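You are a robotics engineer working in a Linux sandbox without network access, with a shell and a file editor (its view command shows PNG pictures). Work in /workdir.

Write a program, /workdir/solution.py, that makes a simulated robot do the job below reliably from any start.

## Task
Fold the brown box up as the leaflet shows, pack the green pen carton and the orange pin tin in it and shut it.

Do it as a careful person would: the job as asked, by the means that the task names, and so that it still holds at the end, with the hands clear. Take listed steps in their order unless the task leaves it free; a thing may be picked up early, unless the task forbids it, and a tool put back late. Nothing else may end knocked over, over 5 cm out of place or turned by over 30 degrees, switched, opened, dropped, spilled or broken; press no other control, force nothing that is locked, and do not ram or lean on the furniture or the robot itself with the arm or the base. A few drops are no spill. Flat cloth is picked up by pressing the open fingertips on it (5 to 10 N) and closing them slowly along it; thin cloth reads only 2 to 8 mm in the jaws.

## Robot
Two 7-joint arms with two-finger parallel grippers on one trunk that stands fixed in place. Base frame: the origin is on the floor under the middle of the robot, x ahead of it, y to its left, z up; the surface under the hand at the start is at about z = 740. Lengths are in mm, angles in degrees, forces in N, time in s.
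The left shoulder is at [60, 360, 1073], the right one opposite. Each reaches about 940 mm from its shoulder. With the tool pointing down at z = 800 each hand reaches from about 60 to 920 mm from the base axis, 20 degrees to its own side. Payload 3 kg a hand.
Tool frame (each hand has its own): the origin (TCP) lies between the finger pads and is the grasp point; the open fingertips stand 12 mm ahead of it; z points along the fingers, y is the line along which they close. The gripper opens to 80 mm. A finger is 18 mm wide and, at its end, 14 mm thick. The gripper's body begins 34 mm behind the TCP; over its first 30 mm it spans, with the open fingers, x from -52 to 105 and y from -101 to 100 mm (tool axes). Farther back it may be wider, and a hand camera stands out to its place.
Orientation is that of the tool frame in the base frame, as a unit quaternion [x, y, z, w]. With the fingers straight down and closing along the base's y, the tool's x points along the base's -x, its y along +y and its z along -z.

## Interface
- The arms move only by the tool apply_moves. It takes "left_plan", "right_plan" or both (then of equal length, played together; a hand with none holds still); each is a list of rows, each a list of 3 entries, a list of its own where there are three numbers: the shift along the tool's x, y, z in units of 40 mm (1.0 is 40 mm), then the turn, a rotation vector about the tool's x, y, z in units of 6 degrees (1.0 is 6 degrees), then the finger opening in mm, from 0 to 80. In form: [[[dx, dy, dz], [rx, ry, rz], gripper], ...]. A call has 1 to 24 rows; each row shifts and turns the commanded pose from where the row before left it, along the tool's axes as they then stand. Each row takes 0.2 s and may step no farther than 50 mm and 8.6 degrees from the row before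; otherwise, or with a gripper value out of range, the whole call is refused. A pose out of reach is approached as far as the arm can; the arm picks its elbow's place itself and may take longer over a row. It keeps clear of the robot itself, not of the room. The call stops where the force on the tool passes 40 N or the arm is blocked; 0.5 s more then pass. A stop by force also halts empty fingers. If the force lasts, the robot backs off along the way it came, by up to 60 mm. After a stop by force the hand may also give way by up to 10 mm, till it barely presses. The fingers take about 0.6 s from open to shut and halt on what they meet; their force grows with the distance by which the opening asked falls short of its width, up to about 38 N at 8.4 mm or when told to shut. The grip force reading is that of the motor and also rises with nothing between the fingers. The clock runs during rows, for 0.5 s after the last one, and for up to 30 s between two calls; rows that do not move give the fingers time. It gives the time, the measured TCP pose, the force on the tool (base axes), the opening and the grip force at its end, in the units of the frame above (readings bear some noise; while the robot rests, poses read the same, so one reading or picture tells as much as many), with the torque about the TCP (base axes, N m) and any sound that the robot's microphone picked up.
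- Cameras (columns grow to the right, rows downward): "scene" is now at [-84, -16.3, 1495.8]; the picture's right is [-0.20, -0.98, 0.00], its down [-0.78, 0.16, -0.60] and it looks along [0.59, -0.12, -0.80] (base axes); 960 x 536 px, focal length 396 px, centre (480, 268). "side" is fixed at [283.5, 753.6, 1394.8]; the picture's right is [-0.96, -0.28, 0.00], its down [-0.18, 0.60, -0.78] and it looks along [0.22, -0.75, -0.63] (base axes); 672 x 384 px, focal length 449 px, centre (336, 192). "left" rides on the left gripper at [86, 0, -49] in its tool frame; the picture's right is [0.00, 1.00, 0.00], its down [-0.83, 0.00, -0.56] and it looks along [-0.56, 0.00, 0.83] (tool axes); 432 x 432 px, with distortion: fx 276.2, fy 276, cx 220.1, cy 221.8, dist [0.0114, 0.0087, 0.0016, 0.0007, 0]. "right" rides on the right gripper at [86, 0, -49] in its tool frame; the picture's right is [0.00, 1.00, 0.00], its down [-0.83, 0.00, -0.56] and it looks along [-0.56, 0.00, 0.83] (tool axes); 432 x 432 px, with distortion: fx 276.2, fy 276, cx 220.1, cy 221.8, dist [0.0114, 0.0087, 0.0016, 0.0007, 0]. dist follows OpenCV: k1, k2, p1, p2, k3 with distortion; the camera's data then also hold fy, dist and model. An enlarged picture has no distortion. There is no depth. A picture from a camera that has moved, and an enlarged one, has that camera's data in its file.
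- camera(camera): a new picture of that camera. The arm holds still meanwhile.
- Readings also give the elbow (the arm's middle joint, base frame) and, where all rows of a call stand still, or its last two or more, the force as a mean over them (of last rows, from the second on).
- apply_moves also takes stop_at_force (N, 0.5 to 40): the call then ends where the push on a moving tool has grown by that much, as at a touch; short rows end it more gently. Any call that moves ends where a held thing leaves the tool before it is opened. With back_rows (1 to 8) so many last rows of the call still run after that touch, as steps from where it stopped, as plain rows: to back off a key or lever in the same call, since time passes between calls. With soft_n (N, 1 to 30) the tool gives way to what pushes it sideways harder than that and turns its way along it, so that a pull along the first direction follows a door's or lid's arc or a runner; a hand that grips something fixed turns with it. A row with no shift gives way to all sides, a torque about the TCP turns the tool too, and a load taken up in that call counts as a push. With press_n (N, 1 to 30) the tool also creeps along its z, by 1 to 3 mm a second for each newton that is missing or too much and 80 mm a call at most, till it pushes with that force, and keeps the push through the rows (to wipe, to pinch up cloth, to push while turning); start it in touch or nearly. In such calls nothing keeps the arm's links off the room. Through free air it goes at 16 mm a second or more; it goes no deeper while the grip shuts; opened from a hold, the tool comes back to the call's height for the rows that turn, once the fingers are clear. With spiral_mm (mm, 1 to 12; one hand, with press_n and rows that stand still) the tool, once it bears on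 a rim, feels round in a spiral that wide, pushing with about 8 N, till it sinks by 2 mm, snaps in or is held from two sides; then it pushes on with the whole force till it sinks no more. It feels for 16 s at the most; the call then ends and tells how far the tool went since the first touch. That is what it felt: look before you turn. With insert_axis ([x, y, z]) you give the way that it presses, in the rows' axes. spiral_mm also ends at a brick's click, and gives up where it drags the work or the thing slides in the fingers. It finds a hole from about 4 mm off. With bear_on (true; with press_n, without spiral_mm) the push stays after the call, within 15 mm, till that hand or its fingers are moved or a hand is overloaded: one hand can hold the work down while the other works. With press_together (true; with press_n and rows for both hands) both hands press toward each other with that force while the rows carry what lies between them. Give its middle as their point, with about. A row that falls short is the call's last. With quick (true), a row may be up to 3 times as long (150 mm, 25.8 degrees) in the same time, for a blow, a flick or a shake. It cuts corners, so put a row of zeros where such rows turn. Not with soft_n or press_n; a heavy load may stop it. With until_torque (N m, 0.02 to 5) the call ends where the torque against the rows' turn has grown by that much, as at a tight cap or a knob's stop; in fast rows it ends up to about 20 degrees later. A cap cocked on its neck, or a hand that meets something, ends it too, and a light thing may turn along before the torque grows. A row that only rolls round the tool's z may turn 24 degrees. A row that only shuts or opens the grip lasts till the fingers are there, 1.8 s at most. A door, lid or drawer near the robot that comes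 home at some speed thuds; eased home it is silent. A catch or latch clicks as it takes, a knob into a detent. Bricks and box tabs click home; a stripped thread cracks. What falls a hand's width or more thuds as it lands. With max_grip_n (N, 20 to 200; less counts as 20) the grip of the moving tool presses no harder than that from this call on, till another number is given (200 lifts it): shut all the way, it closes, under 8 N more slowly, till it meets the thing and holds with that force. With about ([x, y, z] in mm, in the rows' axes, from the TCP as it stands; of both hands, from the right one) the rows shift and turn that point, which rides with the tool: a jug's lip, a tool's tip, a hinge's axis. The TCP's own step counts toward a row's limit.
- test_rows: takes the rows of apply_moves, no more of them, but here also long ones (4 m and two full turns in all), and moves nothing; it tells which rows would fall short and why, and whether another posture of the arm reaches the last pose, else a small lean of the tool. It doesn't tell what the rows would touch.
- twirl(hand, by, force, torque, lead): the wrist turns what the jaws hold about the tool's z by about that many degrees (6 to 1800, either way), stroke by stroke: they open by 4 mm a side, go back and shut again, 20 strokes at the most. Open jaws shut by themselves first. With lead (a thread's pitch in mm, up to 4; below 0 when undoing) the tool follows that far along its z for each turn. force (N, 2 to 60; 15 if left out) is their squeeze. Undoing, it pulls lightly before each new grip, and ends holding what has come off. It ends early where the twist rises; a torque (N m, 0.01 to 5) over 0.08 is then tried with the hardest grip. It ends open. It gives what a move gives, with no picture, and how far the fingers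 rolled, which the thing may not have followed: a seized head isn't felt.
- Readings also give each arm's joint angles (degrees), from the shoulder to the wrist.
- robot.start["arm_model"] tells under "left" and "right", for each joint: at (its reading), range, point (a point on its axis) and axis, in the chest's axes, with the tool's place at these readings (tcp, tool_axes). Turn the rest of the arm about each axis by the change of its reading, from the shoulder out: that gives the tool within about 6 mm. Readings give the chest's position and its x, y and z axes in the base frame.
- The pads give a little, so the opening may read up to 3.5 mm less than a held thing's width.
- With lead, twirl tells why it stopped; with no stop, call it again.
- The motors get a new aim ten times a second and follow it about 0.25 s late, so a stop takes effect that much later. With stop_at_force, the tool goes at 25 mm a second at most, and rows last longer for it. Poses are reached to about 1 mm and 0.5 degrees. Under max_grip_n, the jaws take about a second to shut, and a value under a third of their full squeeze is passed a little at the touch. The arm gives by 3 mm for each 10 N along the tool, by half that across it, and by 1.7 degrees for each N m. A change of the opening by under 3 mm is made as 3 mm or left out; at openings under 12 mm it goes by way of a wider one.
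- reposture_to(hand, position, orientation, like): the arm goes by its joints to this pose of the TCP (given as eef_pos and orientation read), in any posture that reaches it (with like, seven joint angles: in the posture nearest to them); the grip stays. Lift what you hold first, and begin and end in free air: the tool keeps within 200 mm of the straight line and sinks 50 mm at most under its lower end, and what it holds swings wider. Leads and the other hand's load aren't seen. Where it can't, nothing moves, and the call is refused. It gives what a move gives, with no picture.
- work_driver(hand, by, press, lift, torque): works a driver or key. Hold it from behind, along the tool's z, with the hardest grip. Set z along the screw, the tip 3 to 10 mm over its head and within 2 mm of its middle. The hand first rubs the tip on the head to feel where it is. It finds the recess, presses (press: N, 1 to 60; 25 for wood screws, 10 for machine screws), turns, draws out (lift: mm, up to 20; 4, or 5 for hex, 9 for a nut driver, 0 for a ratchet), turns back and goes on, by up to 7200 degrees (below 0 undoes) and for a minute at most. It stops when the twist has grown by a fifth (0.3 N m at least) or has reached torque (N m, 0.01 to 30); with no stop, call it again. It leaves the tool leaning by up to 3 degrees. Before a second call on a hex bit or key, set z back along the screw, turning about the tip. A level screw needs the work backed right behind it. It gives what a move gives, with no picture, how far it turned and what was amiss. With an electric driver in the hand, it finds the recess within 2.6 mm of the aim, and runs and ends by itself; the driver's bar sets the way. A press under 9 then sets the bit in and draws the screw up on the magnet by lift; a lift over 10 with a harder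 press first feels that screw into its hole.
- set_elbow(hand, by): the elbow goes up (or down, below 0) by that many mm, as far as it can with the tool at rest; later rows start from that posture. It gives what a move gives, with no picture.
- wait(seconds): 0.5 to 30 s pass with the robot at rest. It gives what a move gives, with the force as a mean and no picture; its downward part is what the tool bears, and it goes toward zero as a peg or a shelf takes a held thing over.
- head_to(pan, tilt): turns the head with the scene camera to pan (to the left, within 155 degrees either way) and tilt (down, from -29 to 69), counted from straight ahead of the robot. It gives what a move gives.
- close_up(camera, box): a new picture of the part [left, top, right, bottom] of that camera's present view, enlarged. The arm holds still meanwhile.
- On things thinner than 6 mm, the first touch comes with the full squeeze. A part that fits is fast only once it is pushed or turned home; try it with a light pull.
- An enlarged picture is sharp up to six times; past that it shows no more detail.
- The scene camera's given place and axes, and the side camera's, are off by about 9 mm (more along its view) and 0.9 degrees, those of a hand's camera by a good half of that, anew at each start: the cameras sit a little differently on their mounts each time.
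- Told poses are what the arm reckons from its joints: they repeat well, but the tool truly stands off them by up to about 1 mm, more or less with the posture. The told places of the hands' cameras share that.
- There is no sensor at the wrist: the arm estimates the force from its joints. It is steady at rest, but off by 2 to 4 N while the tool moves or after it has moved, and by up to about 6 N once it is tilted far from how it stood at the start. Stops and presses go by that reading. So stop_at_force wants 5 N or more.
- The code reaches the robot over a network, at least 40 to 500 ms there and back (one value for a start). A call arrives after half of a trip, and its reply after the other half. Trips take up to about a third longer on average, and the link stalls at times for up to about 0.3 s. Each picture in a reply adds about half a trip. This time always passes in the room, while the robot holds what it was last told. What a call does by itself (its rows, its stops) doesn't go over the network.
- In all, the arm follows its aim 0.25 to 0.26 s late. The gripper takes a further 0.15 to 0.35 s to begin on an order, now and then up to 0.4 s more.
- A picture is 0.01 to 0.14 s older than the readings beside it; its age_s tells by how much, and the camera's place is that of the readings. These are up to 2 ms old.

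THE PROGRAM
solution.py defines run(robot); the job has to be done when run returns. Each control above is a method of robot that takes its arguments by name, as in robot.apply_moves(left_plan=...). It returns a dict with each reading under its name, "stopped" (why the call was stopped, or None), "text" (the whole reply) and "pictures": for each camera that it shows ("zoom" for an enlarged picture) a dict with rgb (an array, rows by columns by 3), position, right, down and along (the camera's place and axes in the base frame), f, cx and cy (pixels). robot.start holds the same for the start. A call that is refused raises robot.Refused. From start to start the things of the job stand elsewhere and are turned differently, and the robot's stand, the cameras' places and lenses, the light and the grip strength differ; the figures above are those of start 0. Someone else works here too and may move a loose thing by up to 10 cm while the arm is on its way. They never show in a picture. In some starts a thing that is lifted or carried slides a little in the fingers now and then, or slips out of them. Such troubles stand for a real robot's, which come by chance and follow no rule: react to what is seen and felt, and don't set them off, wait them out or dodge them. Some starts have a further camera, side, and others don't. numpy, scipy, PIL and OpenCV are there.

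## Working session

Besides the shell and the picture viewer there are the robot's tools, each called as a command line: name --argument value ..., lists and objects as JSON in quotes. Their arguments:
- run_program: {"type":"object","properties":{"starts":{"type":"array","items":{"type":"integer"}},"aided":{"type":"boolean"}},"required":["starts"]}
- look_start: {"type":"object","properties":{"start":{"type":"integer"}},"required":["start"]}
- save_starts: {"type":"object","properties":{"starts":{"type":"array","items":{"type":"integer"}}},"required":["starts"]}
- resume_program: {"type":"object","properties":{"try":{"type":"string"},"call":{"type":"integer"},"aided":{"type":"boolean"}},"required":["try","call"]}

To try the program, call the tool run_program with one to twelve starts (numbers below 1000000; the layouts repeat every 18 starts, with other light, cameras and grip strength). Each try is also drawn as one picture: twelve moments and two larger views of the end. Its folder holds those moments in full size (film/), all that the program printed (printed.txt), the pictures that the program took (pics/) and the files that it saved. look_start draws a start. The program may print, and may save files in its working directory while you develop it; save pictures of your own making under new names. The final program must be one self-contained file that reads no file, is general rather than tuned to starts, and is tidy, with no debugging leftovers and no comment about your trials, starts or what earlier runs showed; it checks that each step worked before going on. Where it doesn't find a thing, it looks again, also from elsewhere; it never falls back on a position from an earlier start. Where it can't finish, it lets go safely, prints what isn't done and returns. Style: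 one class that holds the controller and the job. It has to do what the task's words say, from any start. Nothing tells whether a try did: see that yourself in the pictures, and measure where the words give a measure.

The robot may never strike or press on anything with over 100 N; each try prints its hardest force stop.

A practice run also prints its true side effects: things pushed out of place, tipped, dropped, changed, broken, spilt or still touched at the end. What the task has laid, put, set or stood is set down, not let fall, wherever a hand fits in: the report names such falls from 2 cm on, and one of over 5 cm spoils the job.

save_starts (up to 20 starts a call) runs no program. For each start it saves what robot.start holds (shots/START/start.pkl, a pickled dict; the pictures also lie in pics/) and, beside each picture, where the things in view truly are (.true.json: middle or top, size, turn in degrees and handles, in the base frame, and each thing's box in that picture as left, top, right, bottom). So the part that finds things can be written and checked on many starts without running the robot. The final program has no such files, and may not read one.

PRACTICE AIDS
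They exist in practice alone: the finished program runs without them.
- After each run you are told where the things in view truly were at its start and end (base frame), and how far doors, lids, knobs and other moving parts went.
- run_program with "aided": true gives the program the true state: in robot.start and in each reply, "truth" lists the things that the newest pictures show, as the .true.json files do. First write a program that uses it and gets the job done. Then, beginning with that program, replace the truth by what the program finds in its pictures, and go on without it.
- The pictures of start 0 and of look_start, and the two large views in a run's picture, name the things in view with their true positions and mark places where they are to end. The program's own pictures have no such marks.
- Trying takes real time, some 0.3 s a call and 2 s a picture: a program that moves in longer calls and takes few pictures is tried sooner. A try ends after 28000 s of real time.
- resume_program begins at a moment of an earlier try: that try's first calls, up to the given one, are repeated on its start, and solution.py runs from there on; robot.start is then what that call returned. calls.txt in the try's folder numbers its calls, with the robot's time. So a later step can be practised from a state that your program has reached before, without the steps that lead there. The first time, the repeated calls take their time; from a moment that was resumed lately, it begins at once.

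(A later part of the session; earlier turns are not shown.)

View /workdir/m0.png

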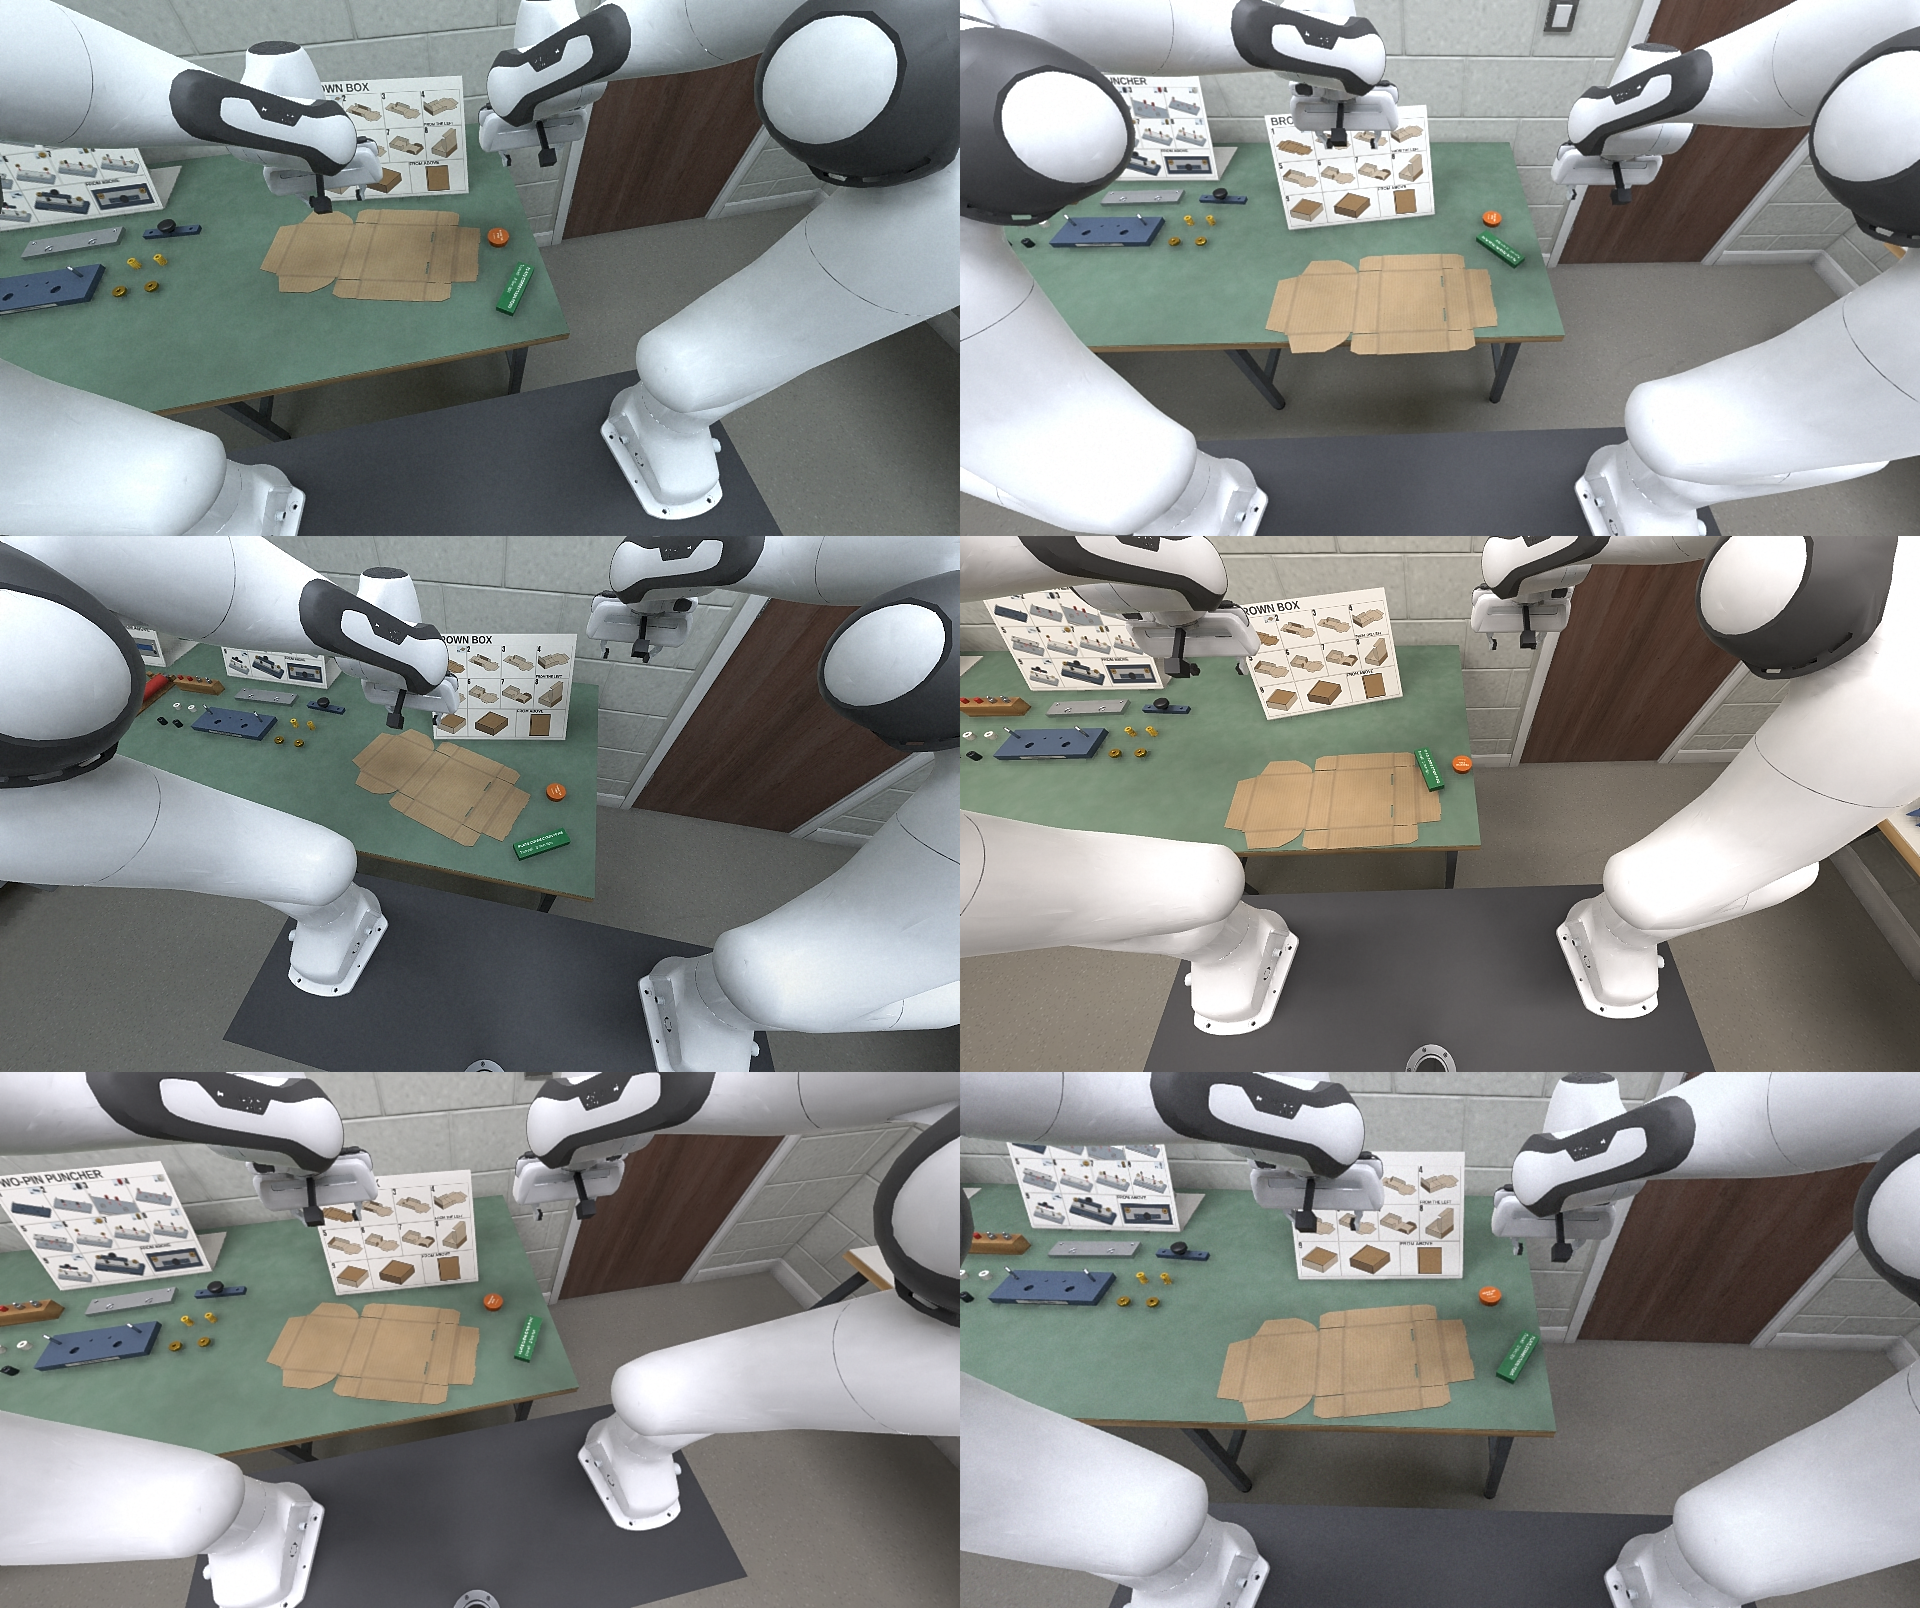

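View /workdir/m1.png

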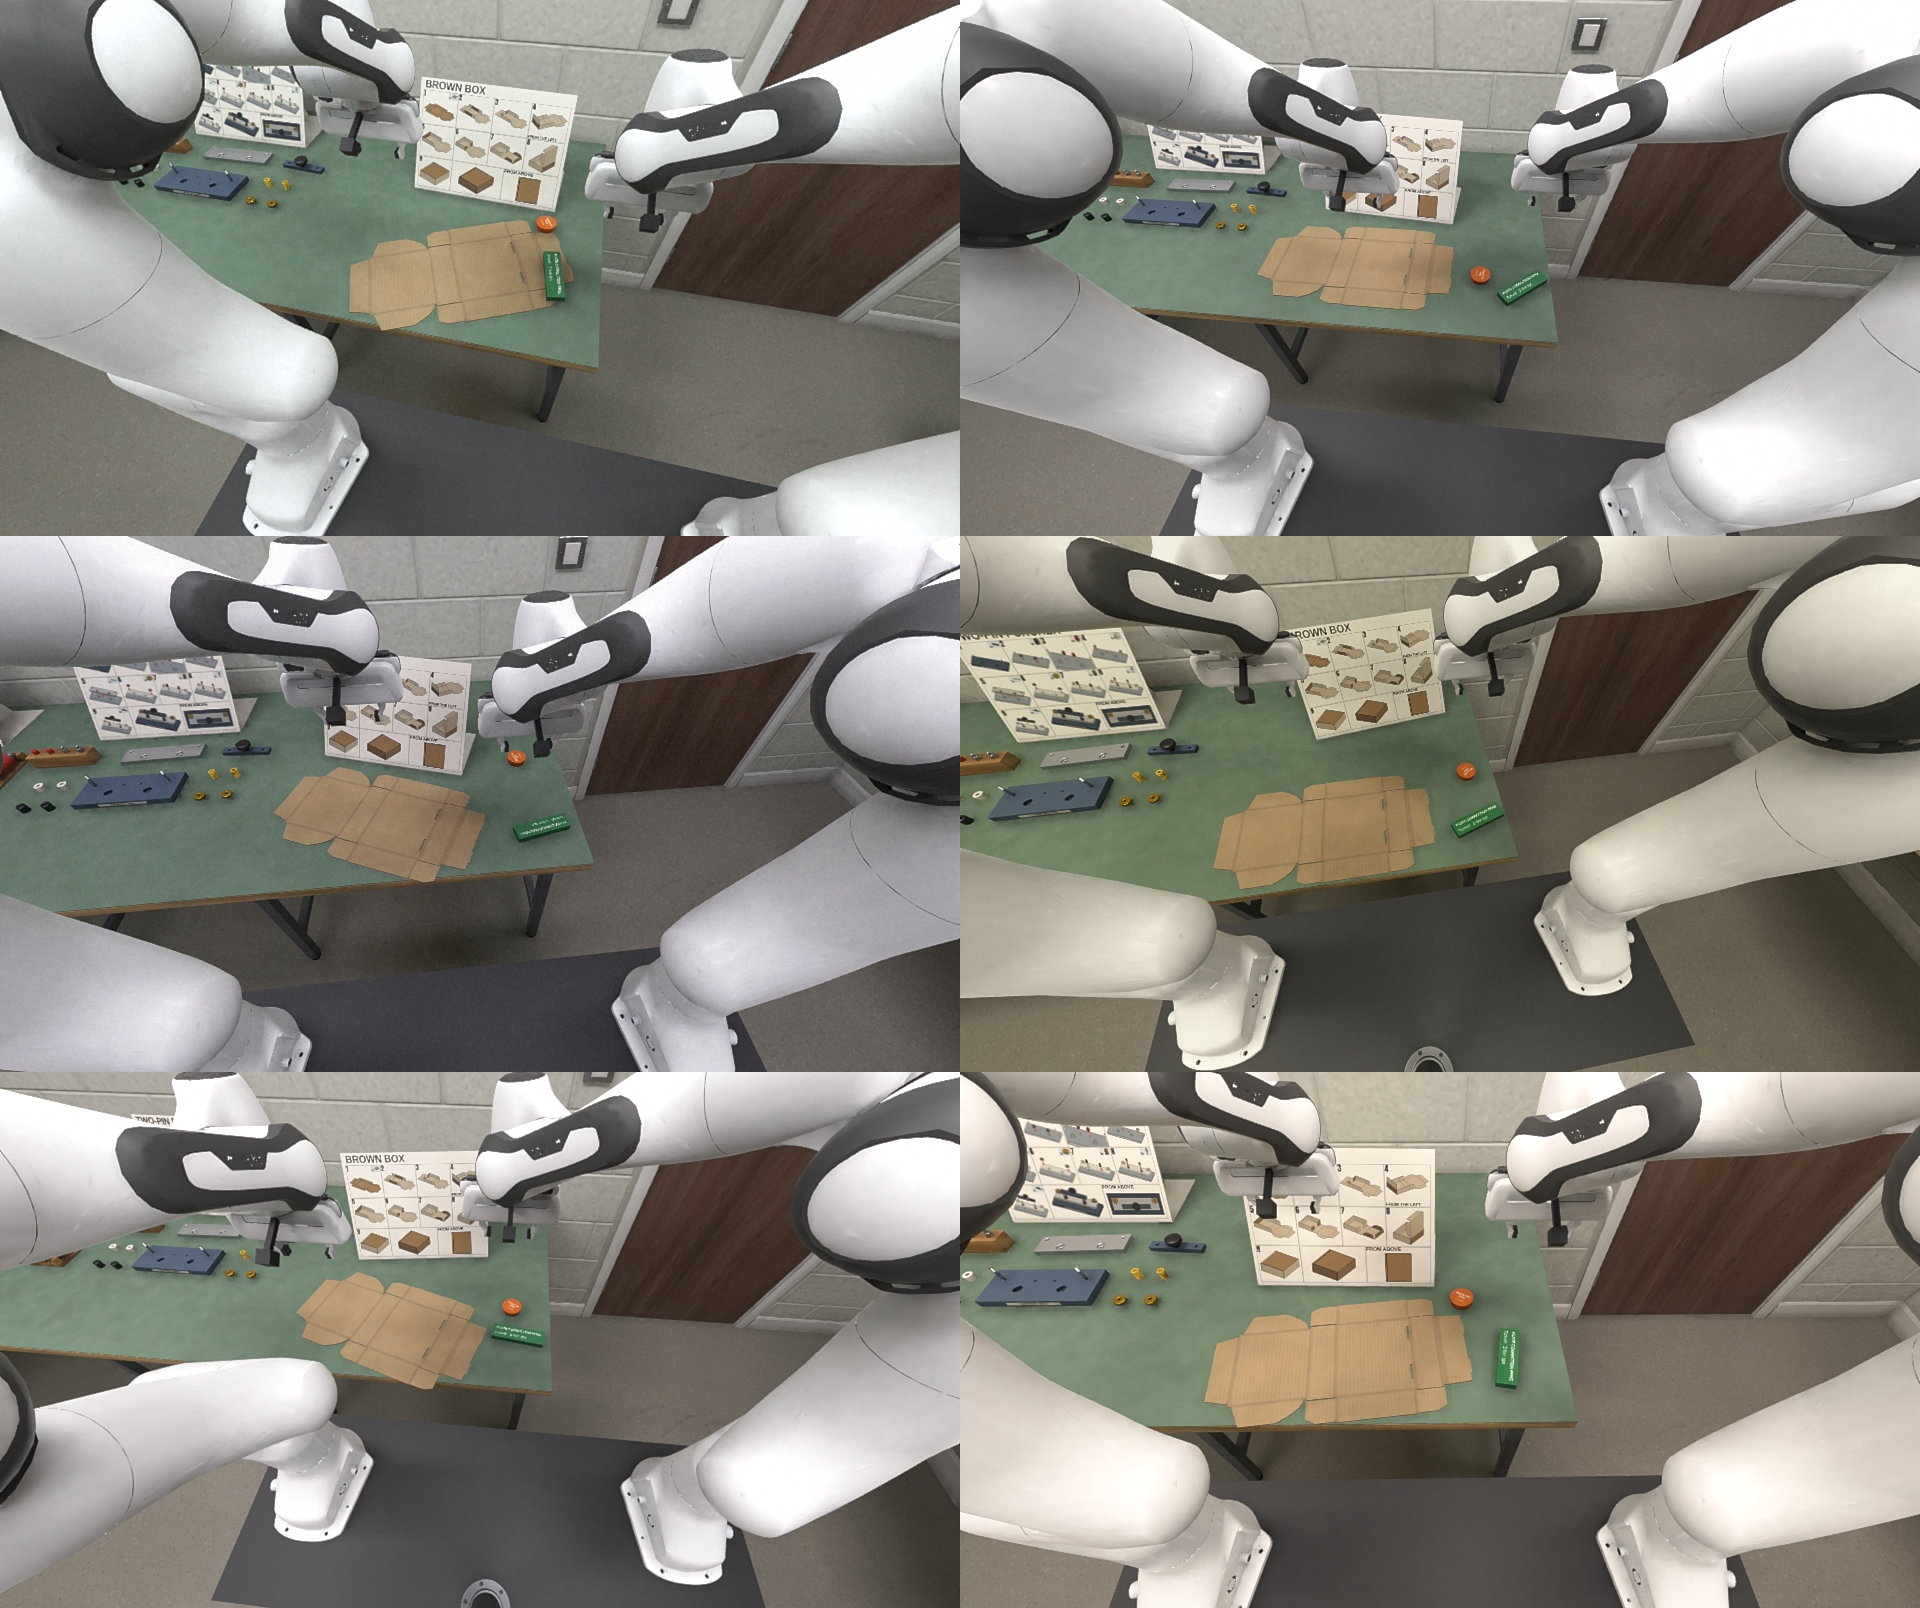

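View /workdir/m2.png

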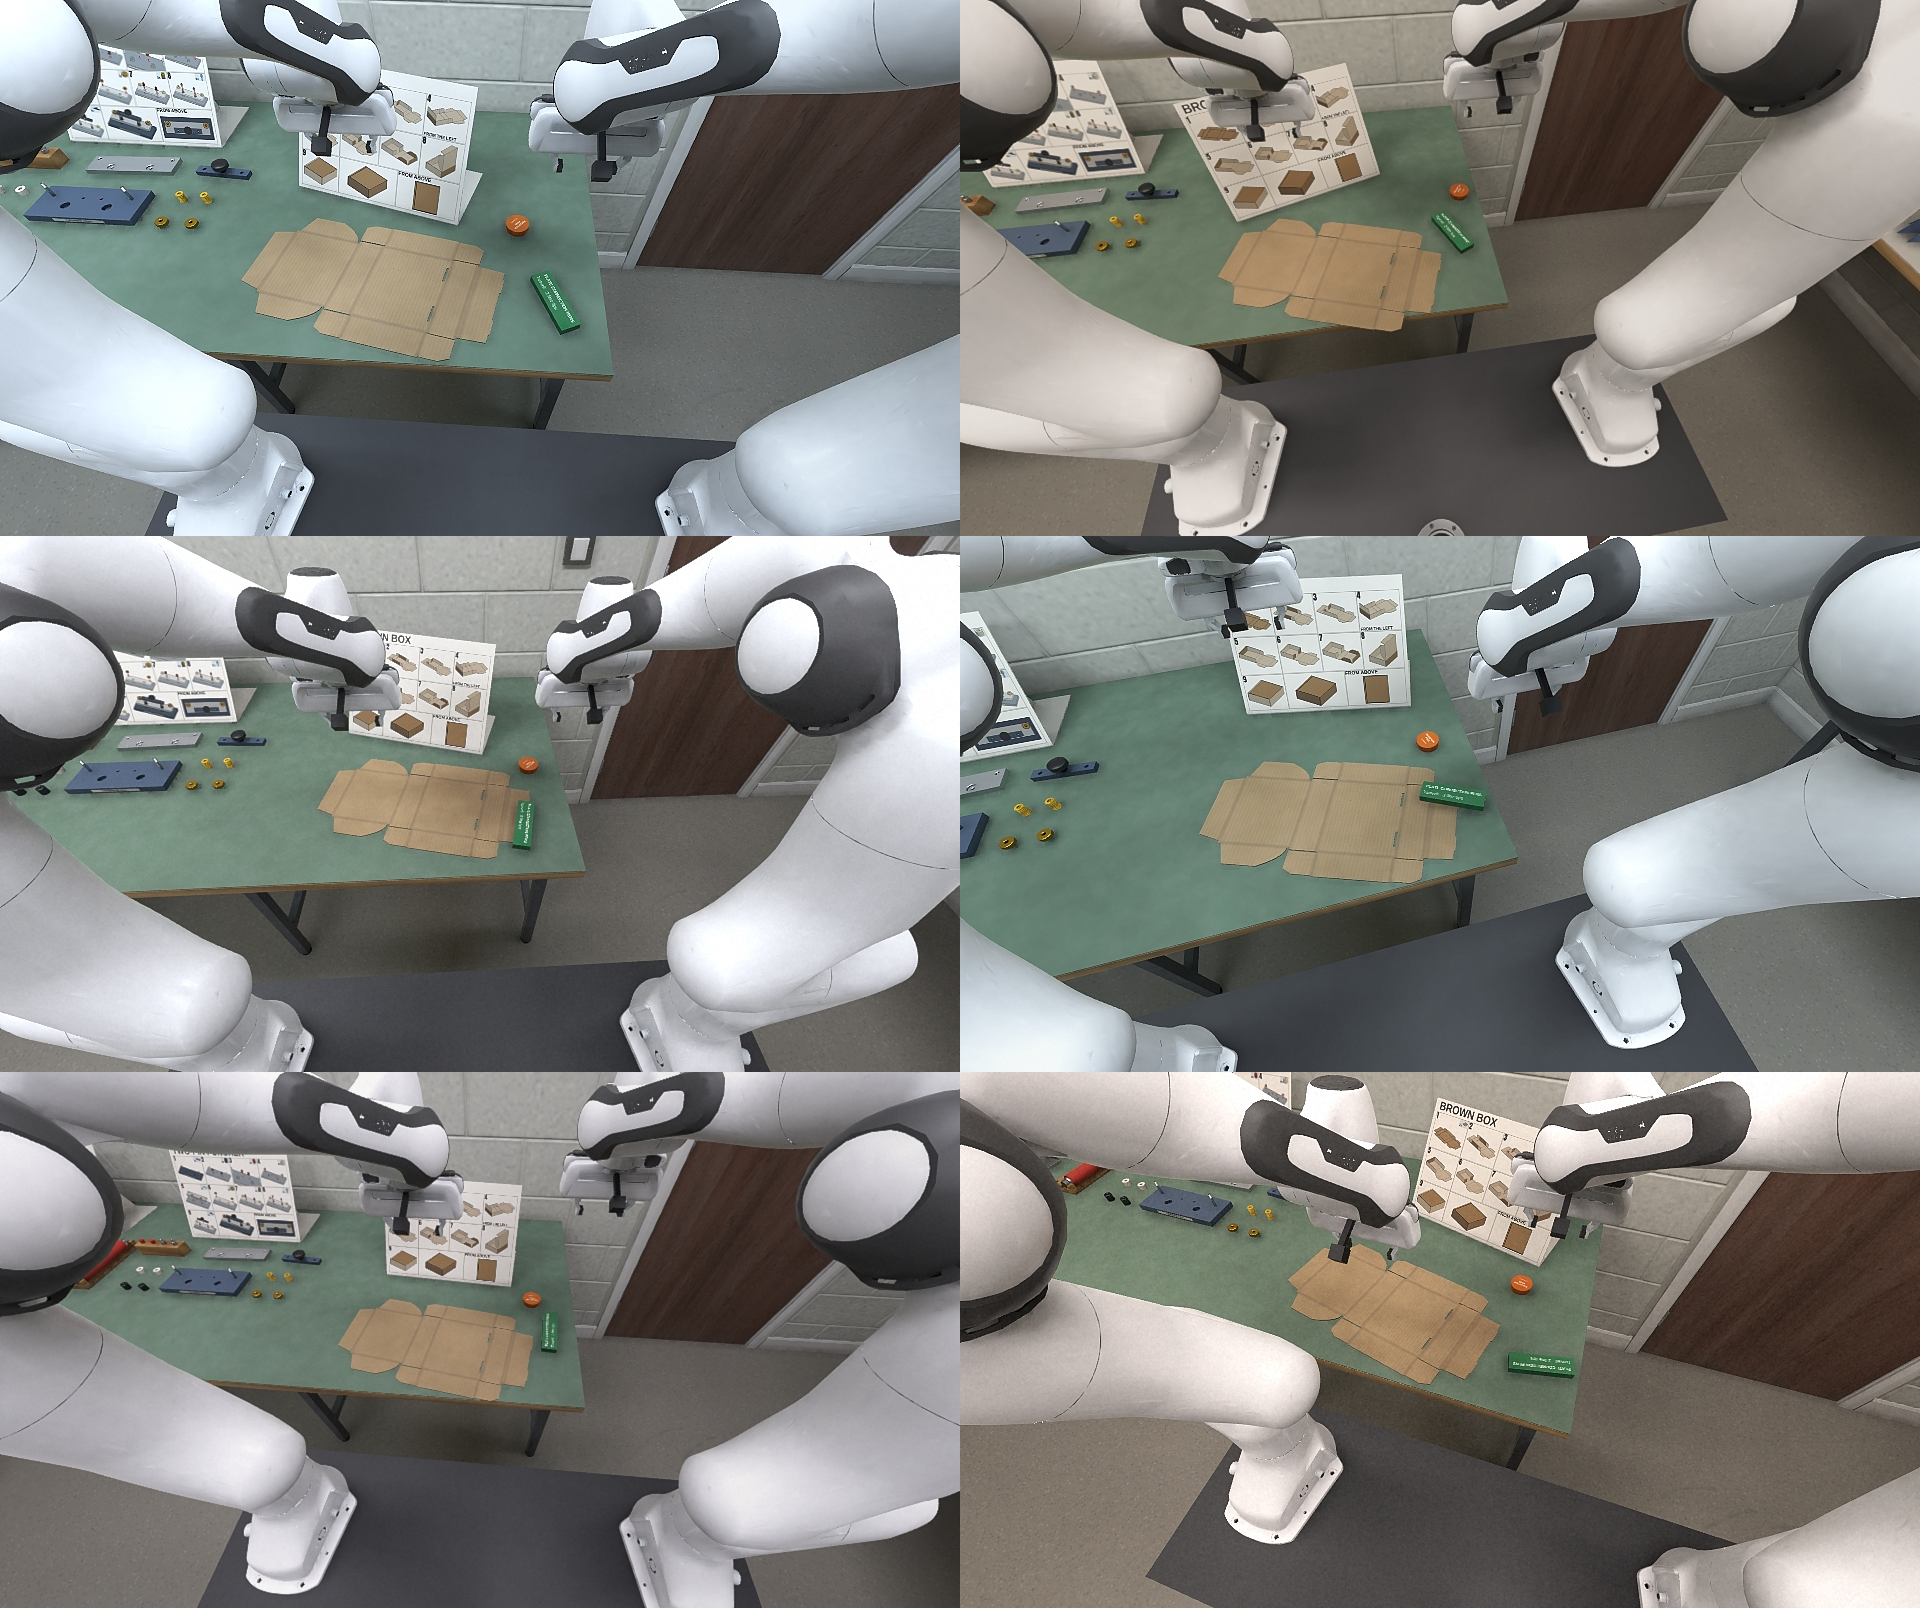

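```bash
cd /workdir; cat > solution.py <<'E'
import numpy as np
def run(robot):
    print(robot.start['text'])
    r=robot.close_up(camera='scene', box=[405,65,590,220]); print(r['text'])
    for b in ([415,85,500,135],[490,92,580,140],[412,120,497,165],[488,125,575,180],[410,150,500,200],[480,160,570,210],[340,210,590,340],[480,210,590,320]):
        r=robot.close_up(camera='scene', box=b)
    print({k:(v if k!='rgb' else v.shape) for k,v in r['pictures']['zoom'].items()})
    r=robot.close_up(camera='side', box=[0,0,672,384])
    print([m for m in dir(robot) if not m.startswith('_')])
E
```

```text
(no output)
```

run_program --starts '[6]' --aided true

```text
start 6: the program ran to its end; ended at 6 s after 10 calls; force stops 0; side effects: none; picture: runs/002_start6/film.png
truly, at the start (base frame, mm): brown box middle [535.0, 147.0, 741.0], turned 23.0 degrees; green pen carton middle [533.0, -15.0, 752.0], turned -170.0 degrees; brown box inside top [534.0, 149.0, 743.0], turned 23.0 degrees; orange pin tin middle [704.0, 22.0, 751.0], turned -156.0 degrees; brown box left front ear middle [468.0, 1.0, 741.0], turned to -0.0 degrees (shut 90.0, open 0.0); brown box right lid wing middle [548.0, 389.0, 741.0], turned to 0.0 degrees (shut 90.0, open 0.0); brown box inner wall middle [602.0, -9.0, 741.0], turned to 0.0 degrees (shut 90.0, open 0.0); brown box wall top middle [590.0, 19.0, 741.0], turned to 0.0 degrees (shut 90.0, open 0.0); brown box right back ear middle [602.0, 293.0, 741.0], turned to 0.0 degrees (shut 90.0, open 0.0); brown box lid middle [450.0, 343.0, 741.0], turned to 0.0 degrees (shut 90.0, open 0.0); brown box front wall middle [578.0, 47.0, 741.0], turned to -0.0 degrees (shut 90.0, open 0.0); brown box back wall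 middle [492.0, 248.0, 741.0], turned to 0.0 degrees (shut 90.0, open 0.0); brown box lid flap middle [411.0, 435.0, 741.0], turned to 0.0 degrees (shut 90.0, open 0.0); brown box left side middle [425.0, 100.0, 742.0], turned to 0.0 degrees (shut 90.0, open 0.0); brown box right side middle [644.0, 195.0, 741.0], turned to 0.0 degrees (shut 90.0, open 0.0); brown box left lid wing middle [350.0, 304.0, 741.0], turned to 0.0 degrees (shut 90.0, open 0.0)
truly, at the end (base frame, mm): brown box middle [535.0, 147.0, 741.0], turned 23.0 degrees; green pen carton middle [533.0, -15.0, 752.0], turned -170.0 degrees; brown box inside top [534.0, 149.0, 743.0], turned 23.0 degrees; orange pin tin middle [704.0, 22.0, 751.0], turned -156.0 degrees; brown box left front ear middle [468.0, 1.0, 741.0], turned to -0.0 degrees (shut 90.0, open 0.0); brown box right lid wing middle [548.0, 389.0, 741.0], turned to 0.0 degrees (shut 90.0, open 0.0); brown box inner wall middle [602.0, -9.0, 741.0], turned to 0.0 degrees (shut 90.0, open 0.0); brown box wall top middle [590.0, 19.0, 741.0], turned to 0.0 degrees (shut 90.0, open 0.0); brown box right back ear middle [602.0, 293.0, 741.0], turned to 0.0 degrees (shut 90.0, open 0.0); brown box lid middle [450.0, 343.0, 741.0], turned to 0.0 degrees (shut 90.0, open 0.0); brown box front wall middle [578.0, 47.0, 741.0], turned to -0.0 degrees (shut 90.0, open 0.0); brown box back wall middle [492.0, 248.0, 741.0], turned to 0.0 degrees (shut 90.0, open 0.0); brown box lid flap middle [411.0, 435.0, 741.0], turned to 0.0 degrees (shut 90.0, open 0.0); brown box left side middle [425.0, 100.0, 742.0], turned to 0.0 degrees (shut 90.0, open 0.0); brown box right side middle [644.0, 195.0, 741.0], turned to 0.0 degrees (shut 90.0, open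 0.0); brown box left lid wing middle [350.0, 304.0, 741.0], turned to 0.0 degrees (shut 90.0, open 0.0)
truly, parts that move: brown box left front ear turns from 90 (shut) to 0 (open) degrees: -0 at the start, -0 to -0 on the way, -0 at the end; brown box right lid wing turns from 90 (shut) to 0 (open) degrees: 0 at the start, 0 to 0 on the way, 0 at the end; brown box inner wall turns from 90 (shut) to 0 (open) degrees: 0 at the start, 0 to 0 on the way, 0 at the end; brown box wall top turns from 90 (shut) to 0 (open) degrees: 0 at the start, 0 to 0 on the way, 0 at the end; brown box right back ear turns from 90 (shut) to 0 (open) degrees: 0 at the start, 0 to 0 on the way, 0 at the end; brown box lid turns from 90 (shut) to 0 (open) degrees: 0 at the start, 0 to 0 on the way, 0 at the end; brown box front wall turns from 90 (shut) to 0 (open) degrees: -0 at the start, -0 to -0 on the way, -0 at the end; brown box back wall turns from 90 (shut) to 0 (open) degrees: 0 at the start, 0 to 0 on the way, 0 at the end
t: 0.0
left_eef_pos: [559.0, 384.6, 1030.3]
left_orientation: [0.0, 1.0, 0.0, 0.0]
left_contact_force: [0.0, 0.0, 0.0]
left_torque: [0.0, 0.0, 0.0]
left_opening: 79.9
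left_gripper_force: 0.1
left_joint angles: [-2.8, -5.5, -0.1, 131.3, 0.0, 54.2, -2.8]
left_elbow: [112.1, 362.9, 1394.8]
right_eef_pos: [511.0, -136.7, 992.0]
right_orientation: [0.001, 1.0, 0.001, 0.001]
right_contact_force: [0.0, 0.0, 0.0]
right_torque: [0.0, 0.0, 0.0]
right_opening: 79.9
right_gripper_force: 0.1
right_joint angles: [18.6, -1.8, 7.8, 133.2, 0.4, 48.4, 26.1]
right_elbow: [124.9, -326.9, 1391.0]
chest position: [-0.1, 0.0, 1072.9]
chest axes: [[1.0, 0.0, 0.0], [0.0, 1.0, 0.0], [0.0, 0.0, 1.0]]
head pan, tilt: [12.4, 50.4]
3.46 times; it has an f, cx and cy of its own
{'position': array([ -81.1,   18.2, 1499.8]), 'right': array([ 0.2147, -0.9767,  0.    ]), 'down': array([-0.7522, -0.1654, -0.6379]), 'along': array([ 0.623 ,  0.137 , -0.7701]), 'f': 1907.6, 'cx': 212.0, 'cy': 282.6, 'age_s': 0.114, 'rgb': (536, 960, 3)}
['Refused', 'start']
```

```bash
cd /workdir; ls -R runs/002_start6; cat runs/002_start6/calls.txt; python3 -c "
from PIL import Image
import glob
fs=sorted(glob.glob('runs/002_start6/pics/*zoom*.png'))
for f in fs: print(f,Image.open(f).size)
"
```

```text
runs/002_start6:
calls.txt
film
film.png
pics
printed.txt
solution.py

runs/002_start6/film:
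00_0s.png
01_0s.png
02_0s.png
03_5s.png
04_5s.png
05_5s.png
06_5s.png
07_5s.png
08_5s.png
09_6s.png
10_6s.png
11_6s.png

runs/002_start6/pics:
000_left.json
000_left.png
000_right.json
000_right.png
000_scene.json
000_scene.png
000_side.json
000_side.png
001_zoom.json
001_zoom.png
002_zoom.json
002_zoom.png
003_zoom.json
003_zoom.png
004_zoom.json
004_zoom.png
005_zoom.json
005_zoom.png
006_zoom.json
006_zoom.png
007_zoom.json
007_zoom.png
008_zoom.json
008_zoom.png
009_zoom.json
009_zoom.png
010_zoom.json
010_zoom.png
1 0.3 s close_up
2 0.8 s close_up
3 1.3 s close_up
4 1.9 s close_up
5 2.4 s close_up
6 3.0 s close_up
7 3.6 s close_up
8 4.2 s close_up
9 4.7 s close_up
10 5.3 s close_up
runs/002_start6/pics/001_zoom.png (960, 536)
runs/002_start6/pics/002_zoom.png (960, 536)
runs/002_start6/pics/003_zoom.png (960, 536)
runs/002_start6/pics/004_zoom.png (960, 536)
runs/002_start6/pics/005_zoom.png (960, 536)
runs/002_start6/pics/006_zoom.png (960, 536)
runs/002_start6/pics/007_zoom.png (960, 536)
runs/002_start6/pics/008_zoom.png (960, 536)
runs/002_start6/pics/009_zoom.png (960, 536)
runs/002_start6/pics/010_zoom.png (672, 384)
```

```bash
cd /workdir; python3 -c "
from PIL import Image
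W=Image.new('RGB',(1920,1608))
for i in range(6):
    W.paste(Image.open(f'runs/002_start6/pics/00{i+2}_zoom.png'),((i%2)*960,(i//2)*536))
W.save('m0.png')
"
```

```text
(no output)
```

View /workdir/m0.png

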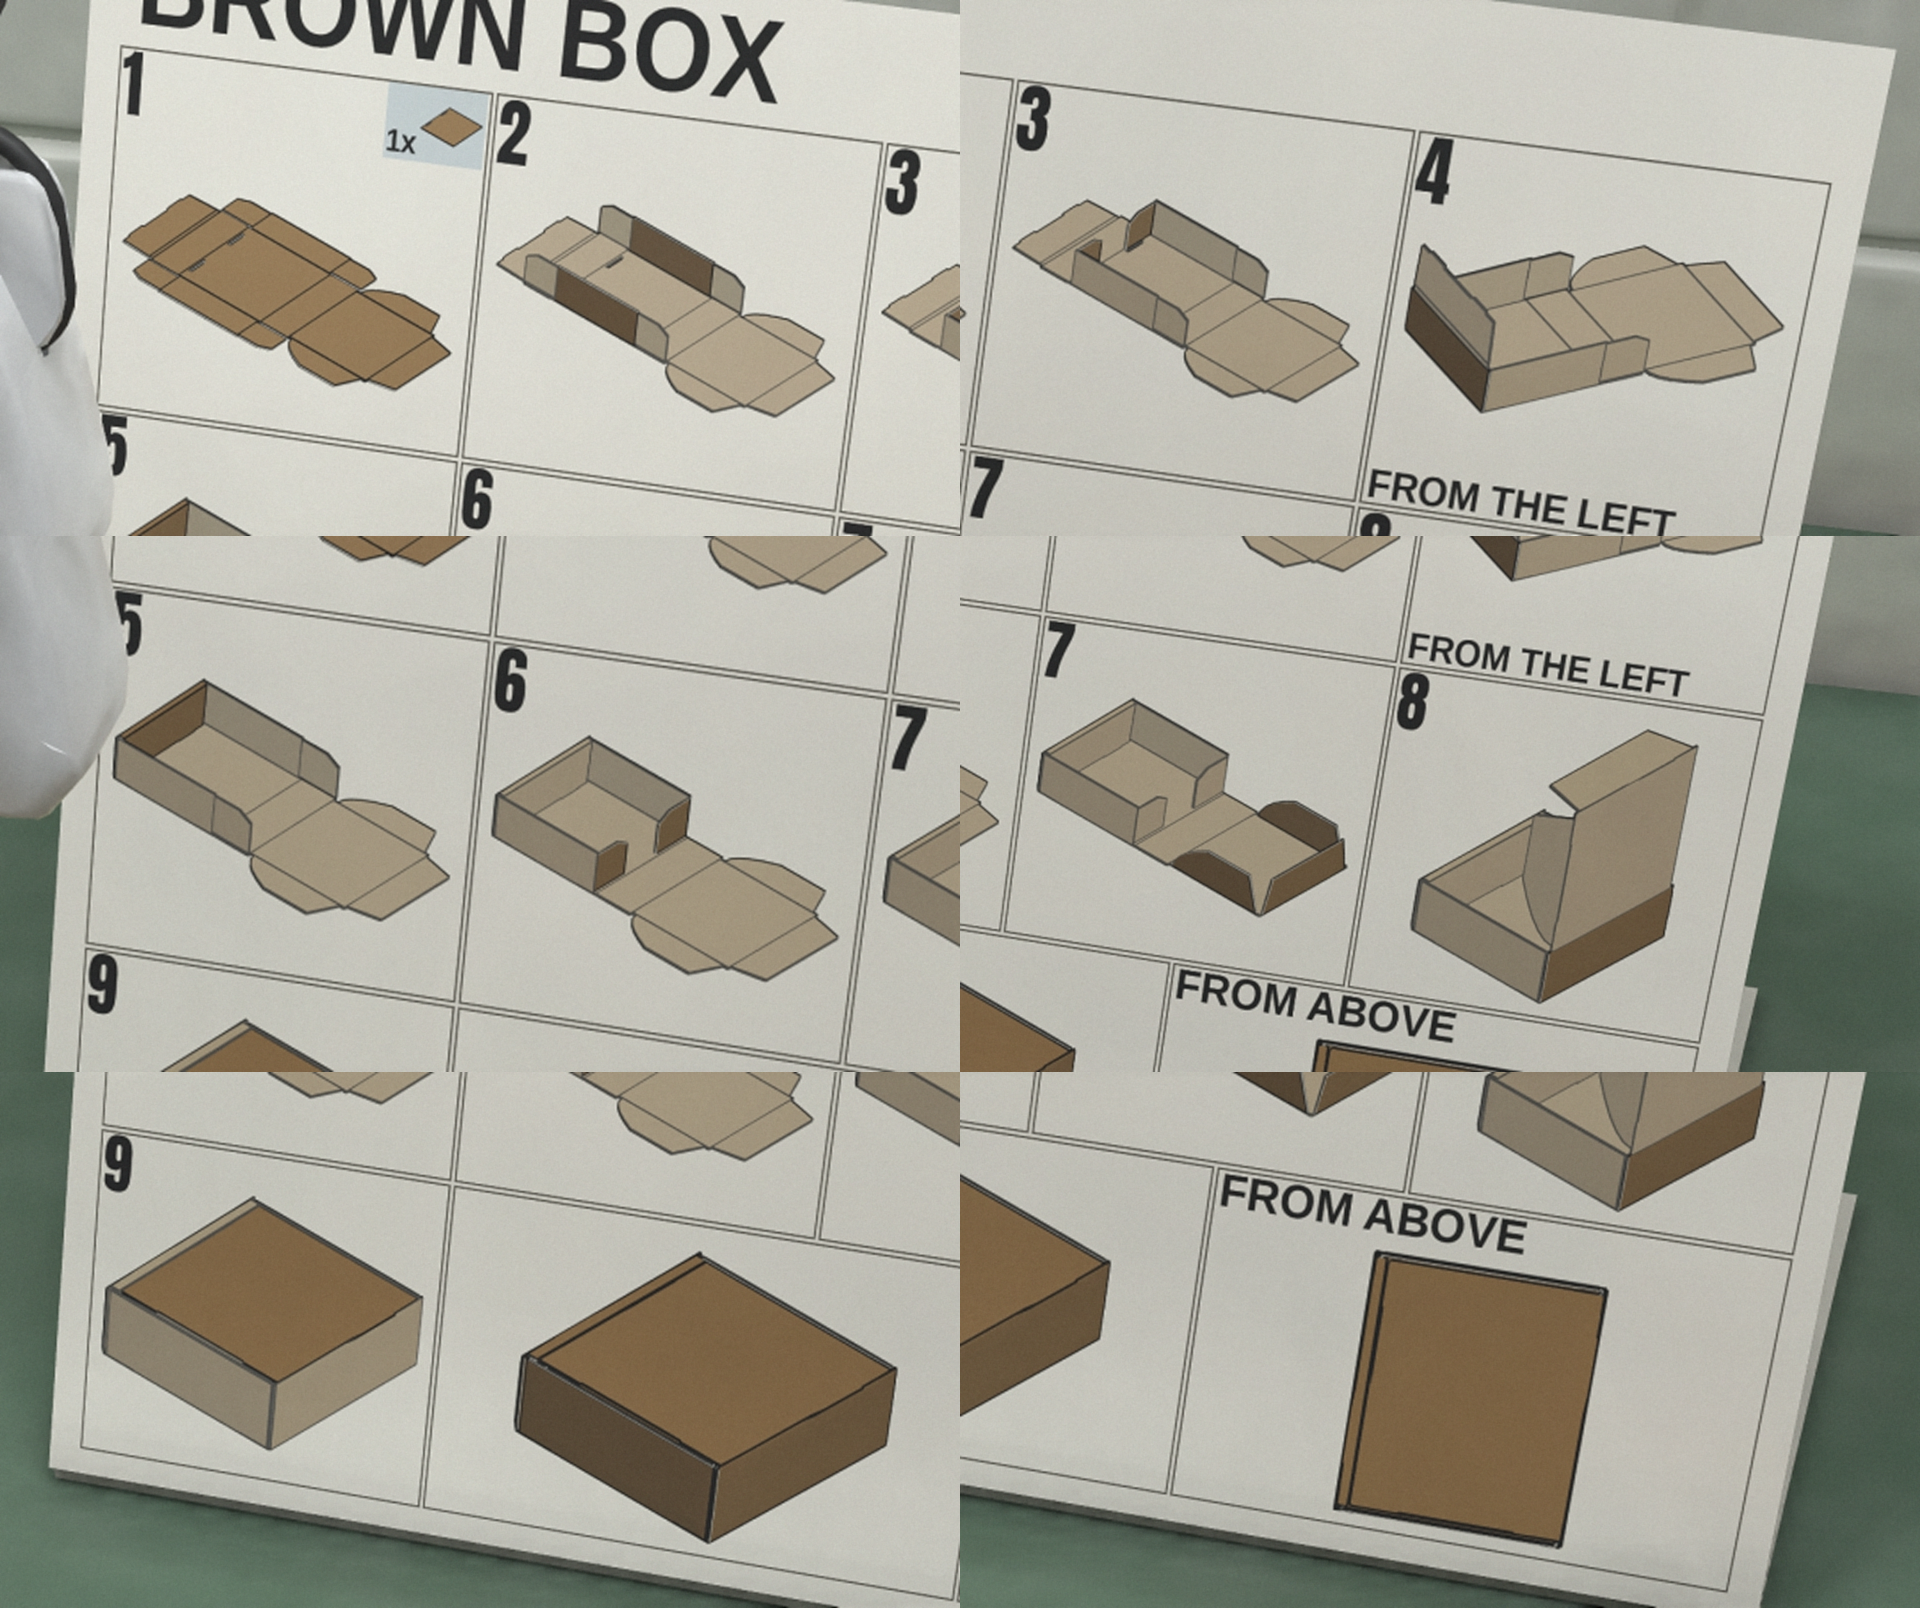

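View /workdir/runs/002_start6/pics/008_zoom.png

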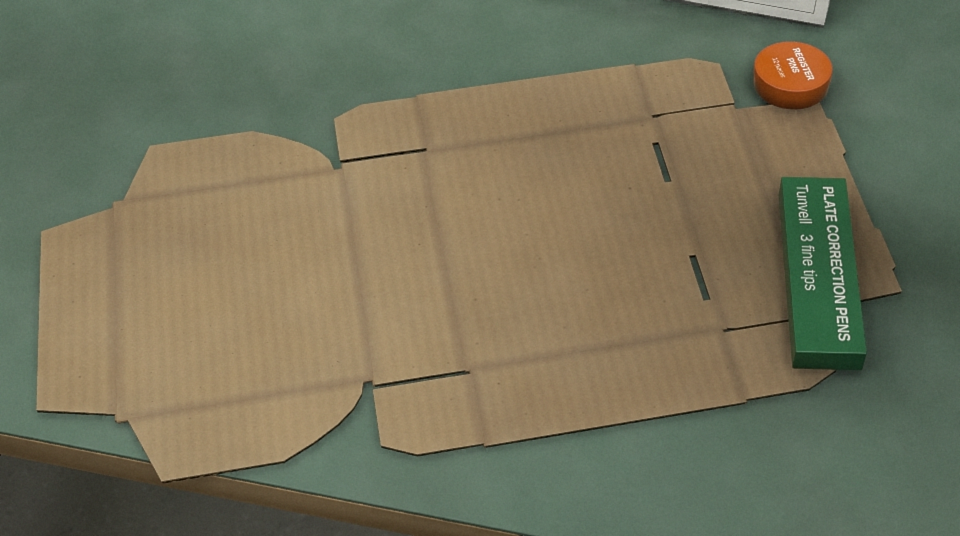

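```bash
cd /workdir; cat > t_geo.py <<'E'
import json,glob,pickle
import numpy as np, collections
acc=collections.defaultdict(lambda:collections.defaultdict(list))
for s in range(18):
    T={}
    for f in glob.glob(f'shots/{s}/pics/*.true.json'):
        for t in json.load(open(f))['things']: T.setdefault(t['name'],t)
    b=T['brown box']; c=np.array(b['centre'])
    d=np.array(T['brown box lid']['centre'])-np.array(T['brown box front wall']['centre'])
    a=np.arctan2(d[1],d[0])-np.pi/2
    R=np.array([[np.cos(a),-np.sin(a),0],[np.sin(a),np.cos(a),0],[0,0,1]])
    c[2]=740
    for n,t in T.items():
        if not n.startswith('brown box '): continue
        for k in('centre','pivot','top'):
            if k in t: acc[n][k].append(R.T@(np.array(t[k])-c))
        if 'handles' in t: acc[n]['h'].append(R.T@(np.array(t['handles'][0])-c))
        if 'axis' in t: acc[n]['axis'].append(R.T@np.array(t['axis']))
    print(s,np.round(np.degrees(a),1),[ (n[:6],np.round(R.T@(np.array(T[n]['centre'])-c)), round((T[n]['yaw']-np.degrees(a)+90)%180-90)) for n in ('green pen carton','orange pin tin','box leaflet') if n in T])
for n in sorted(acc):
    print(n,{k:np.round(np.mean(v,0),1).tolist() for k,v in acc[n].items()},len(acc[n]['centre']))
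E
python3 t_geo.py; cat runs/002_start6/pics/008_zoom.json
```

```text
0 -14.0 [('green ', array([-105., -289.,    9.]), -22), ('orange', array([  49., -245.,    9.]), 9)]
1 1.2 [('green ', array([ 154., -240.,    9.]), 40), ('orange', array([ 272., -236.,    9.]), -11), ('box le', array([376., 151., 133.]), -83)]
2 -18.2 [('green ', array([ -44., -287.,    9.]), -40), ('orange', array([ 123., -254.,    9.]), 40)]
{"position": [-81.1, 18.2, 1499.8], "right": [0.2147, -0.9767, 0.0], "down": [-0.7522, -0.1654, -0.6379], "along": [0.623, 0.137, -0.7701], "f": 1503.3, "cx": 537.6, "cy": 241.1, "age_s": 0.12}Traceback (most recent call last):
  File "/workdir/t_geo.py", line 9, in <module>
    d=np.array(T['brown box lid']['centre'])-np.array(T['brown box front wall']['centre'])
                                                      ~^^^^^^^^^^^^^^^^^^^^^^^^
KeyError: 'brown box front wall'
```

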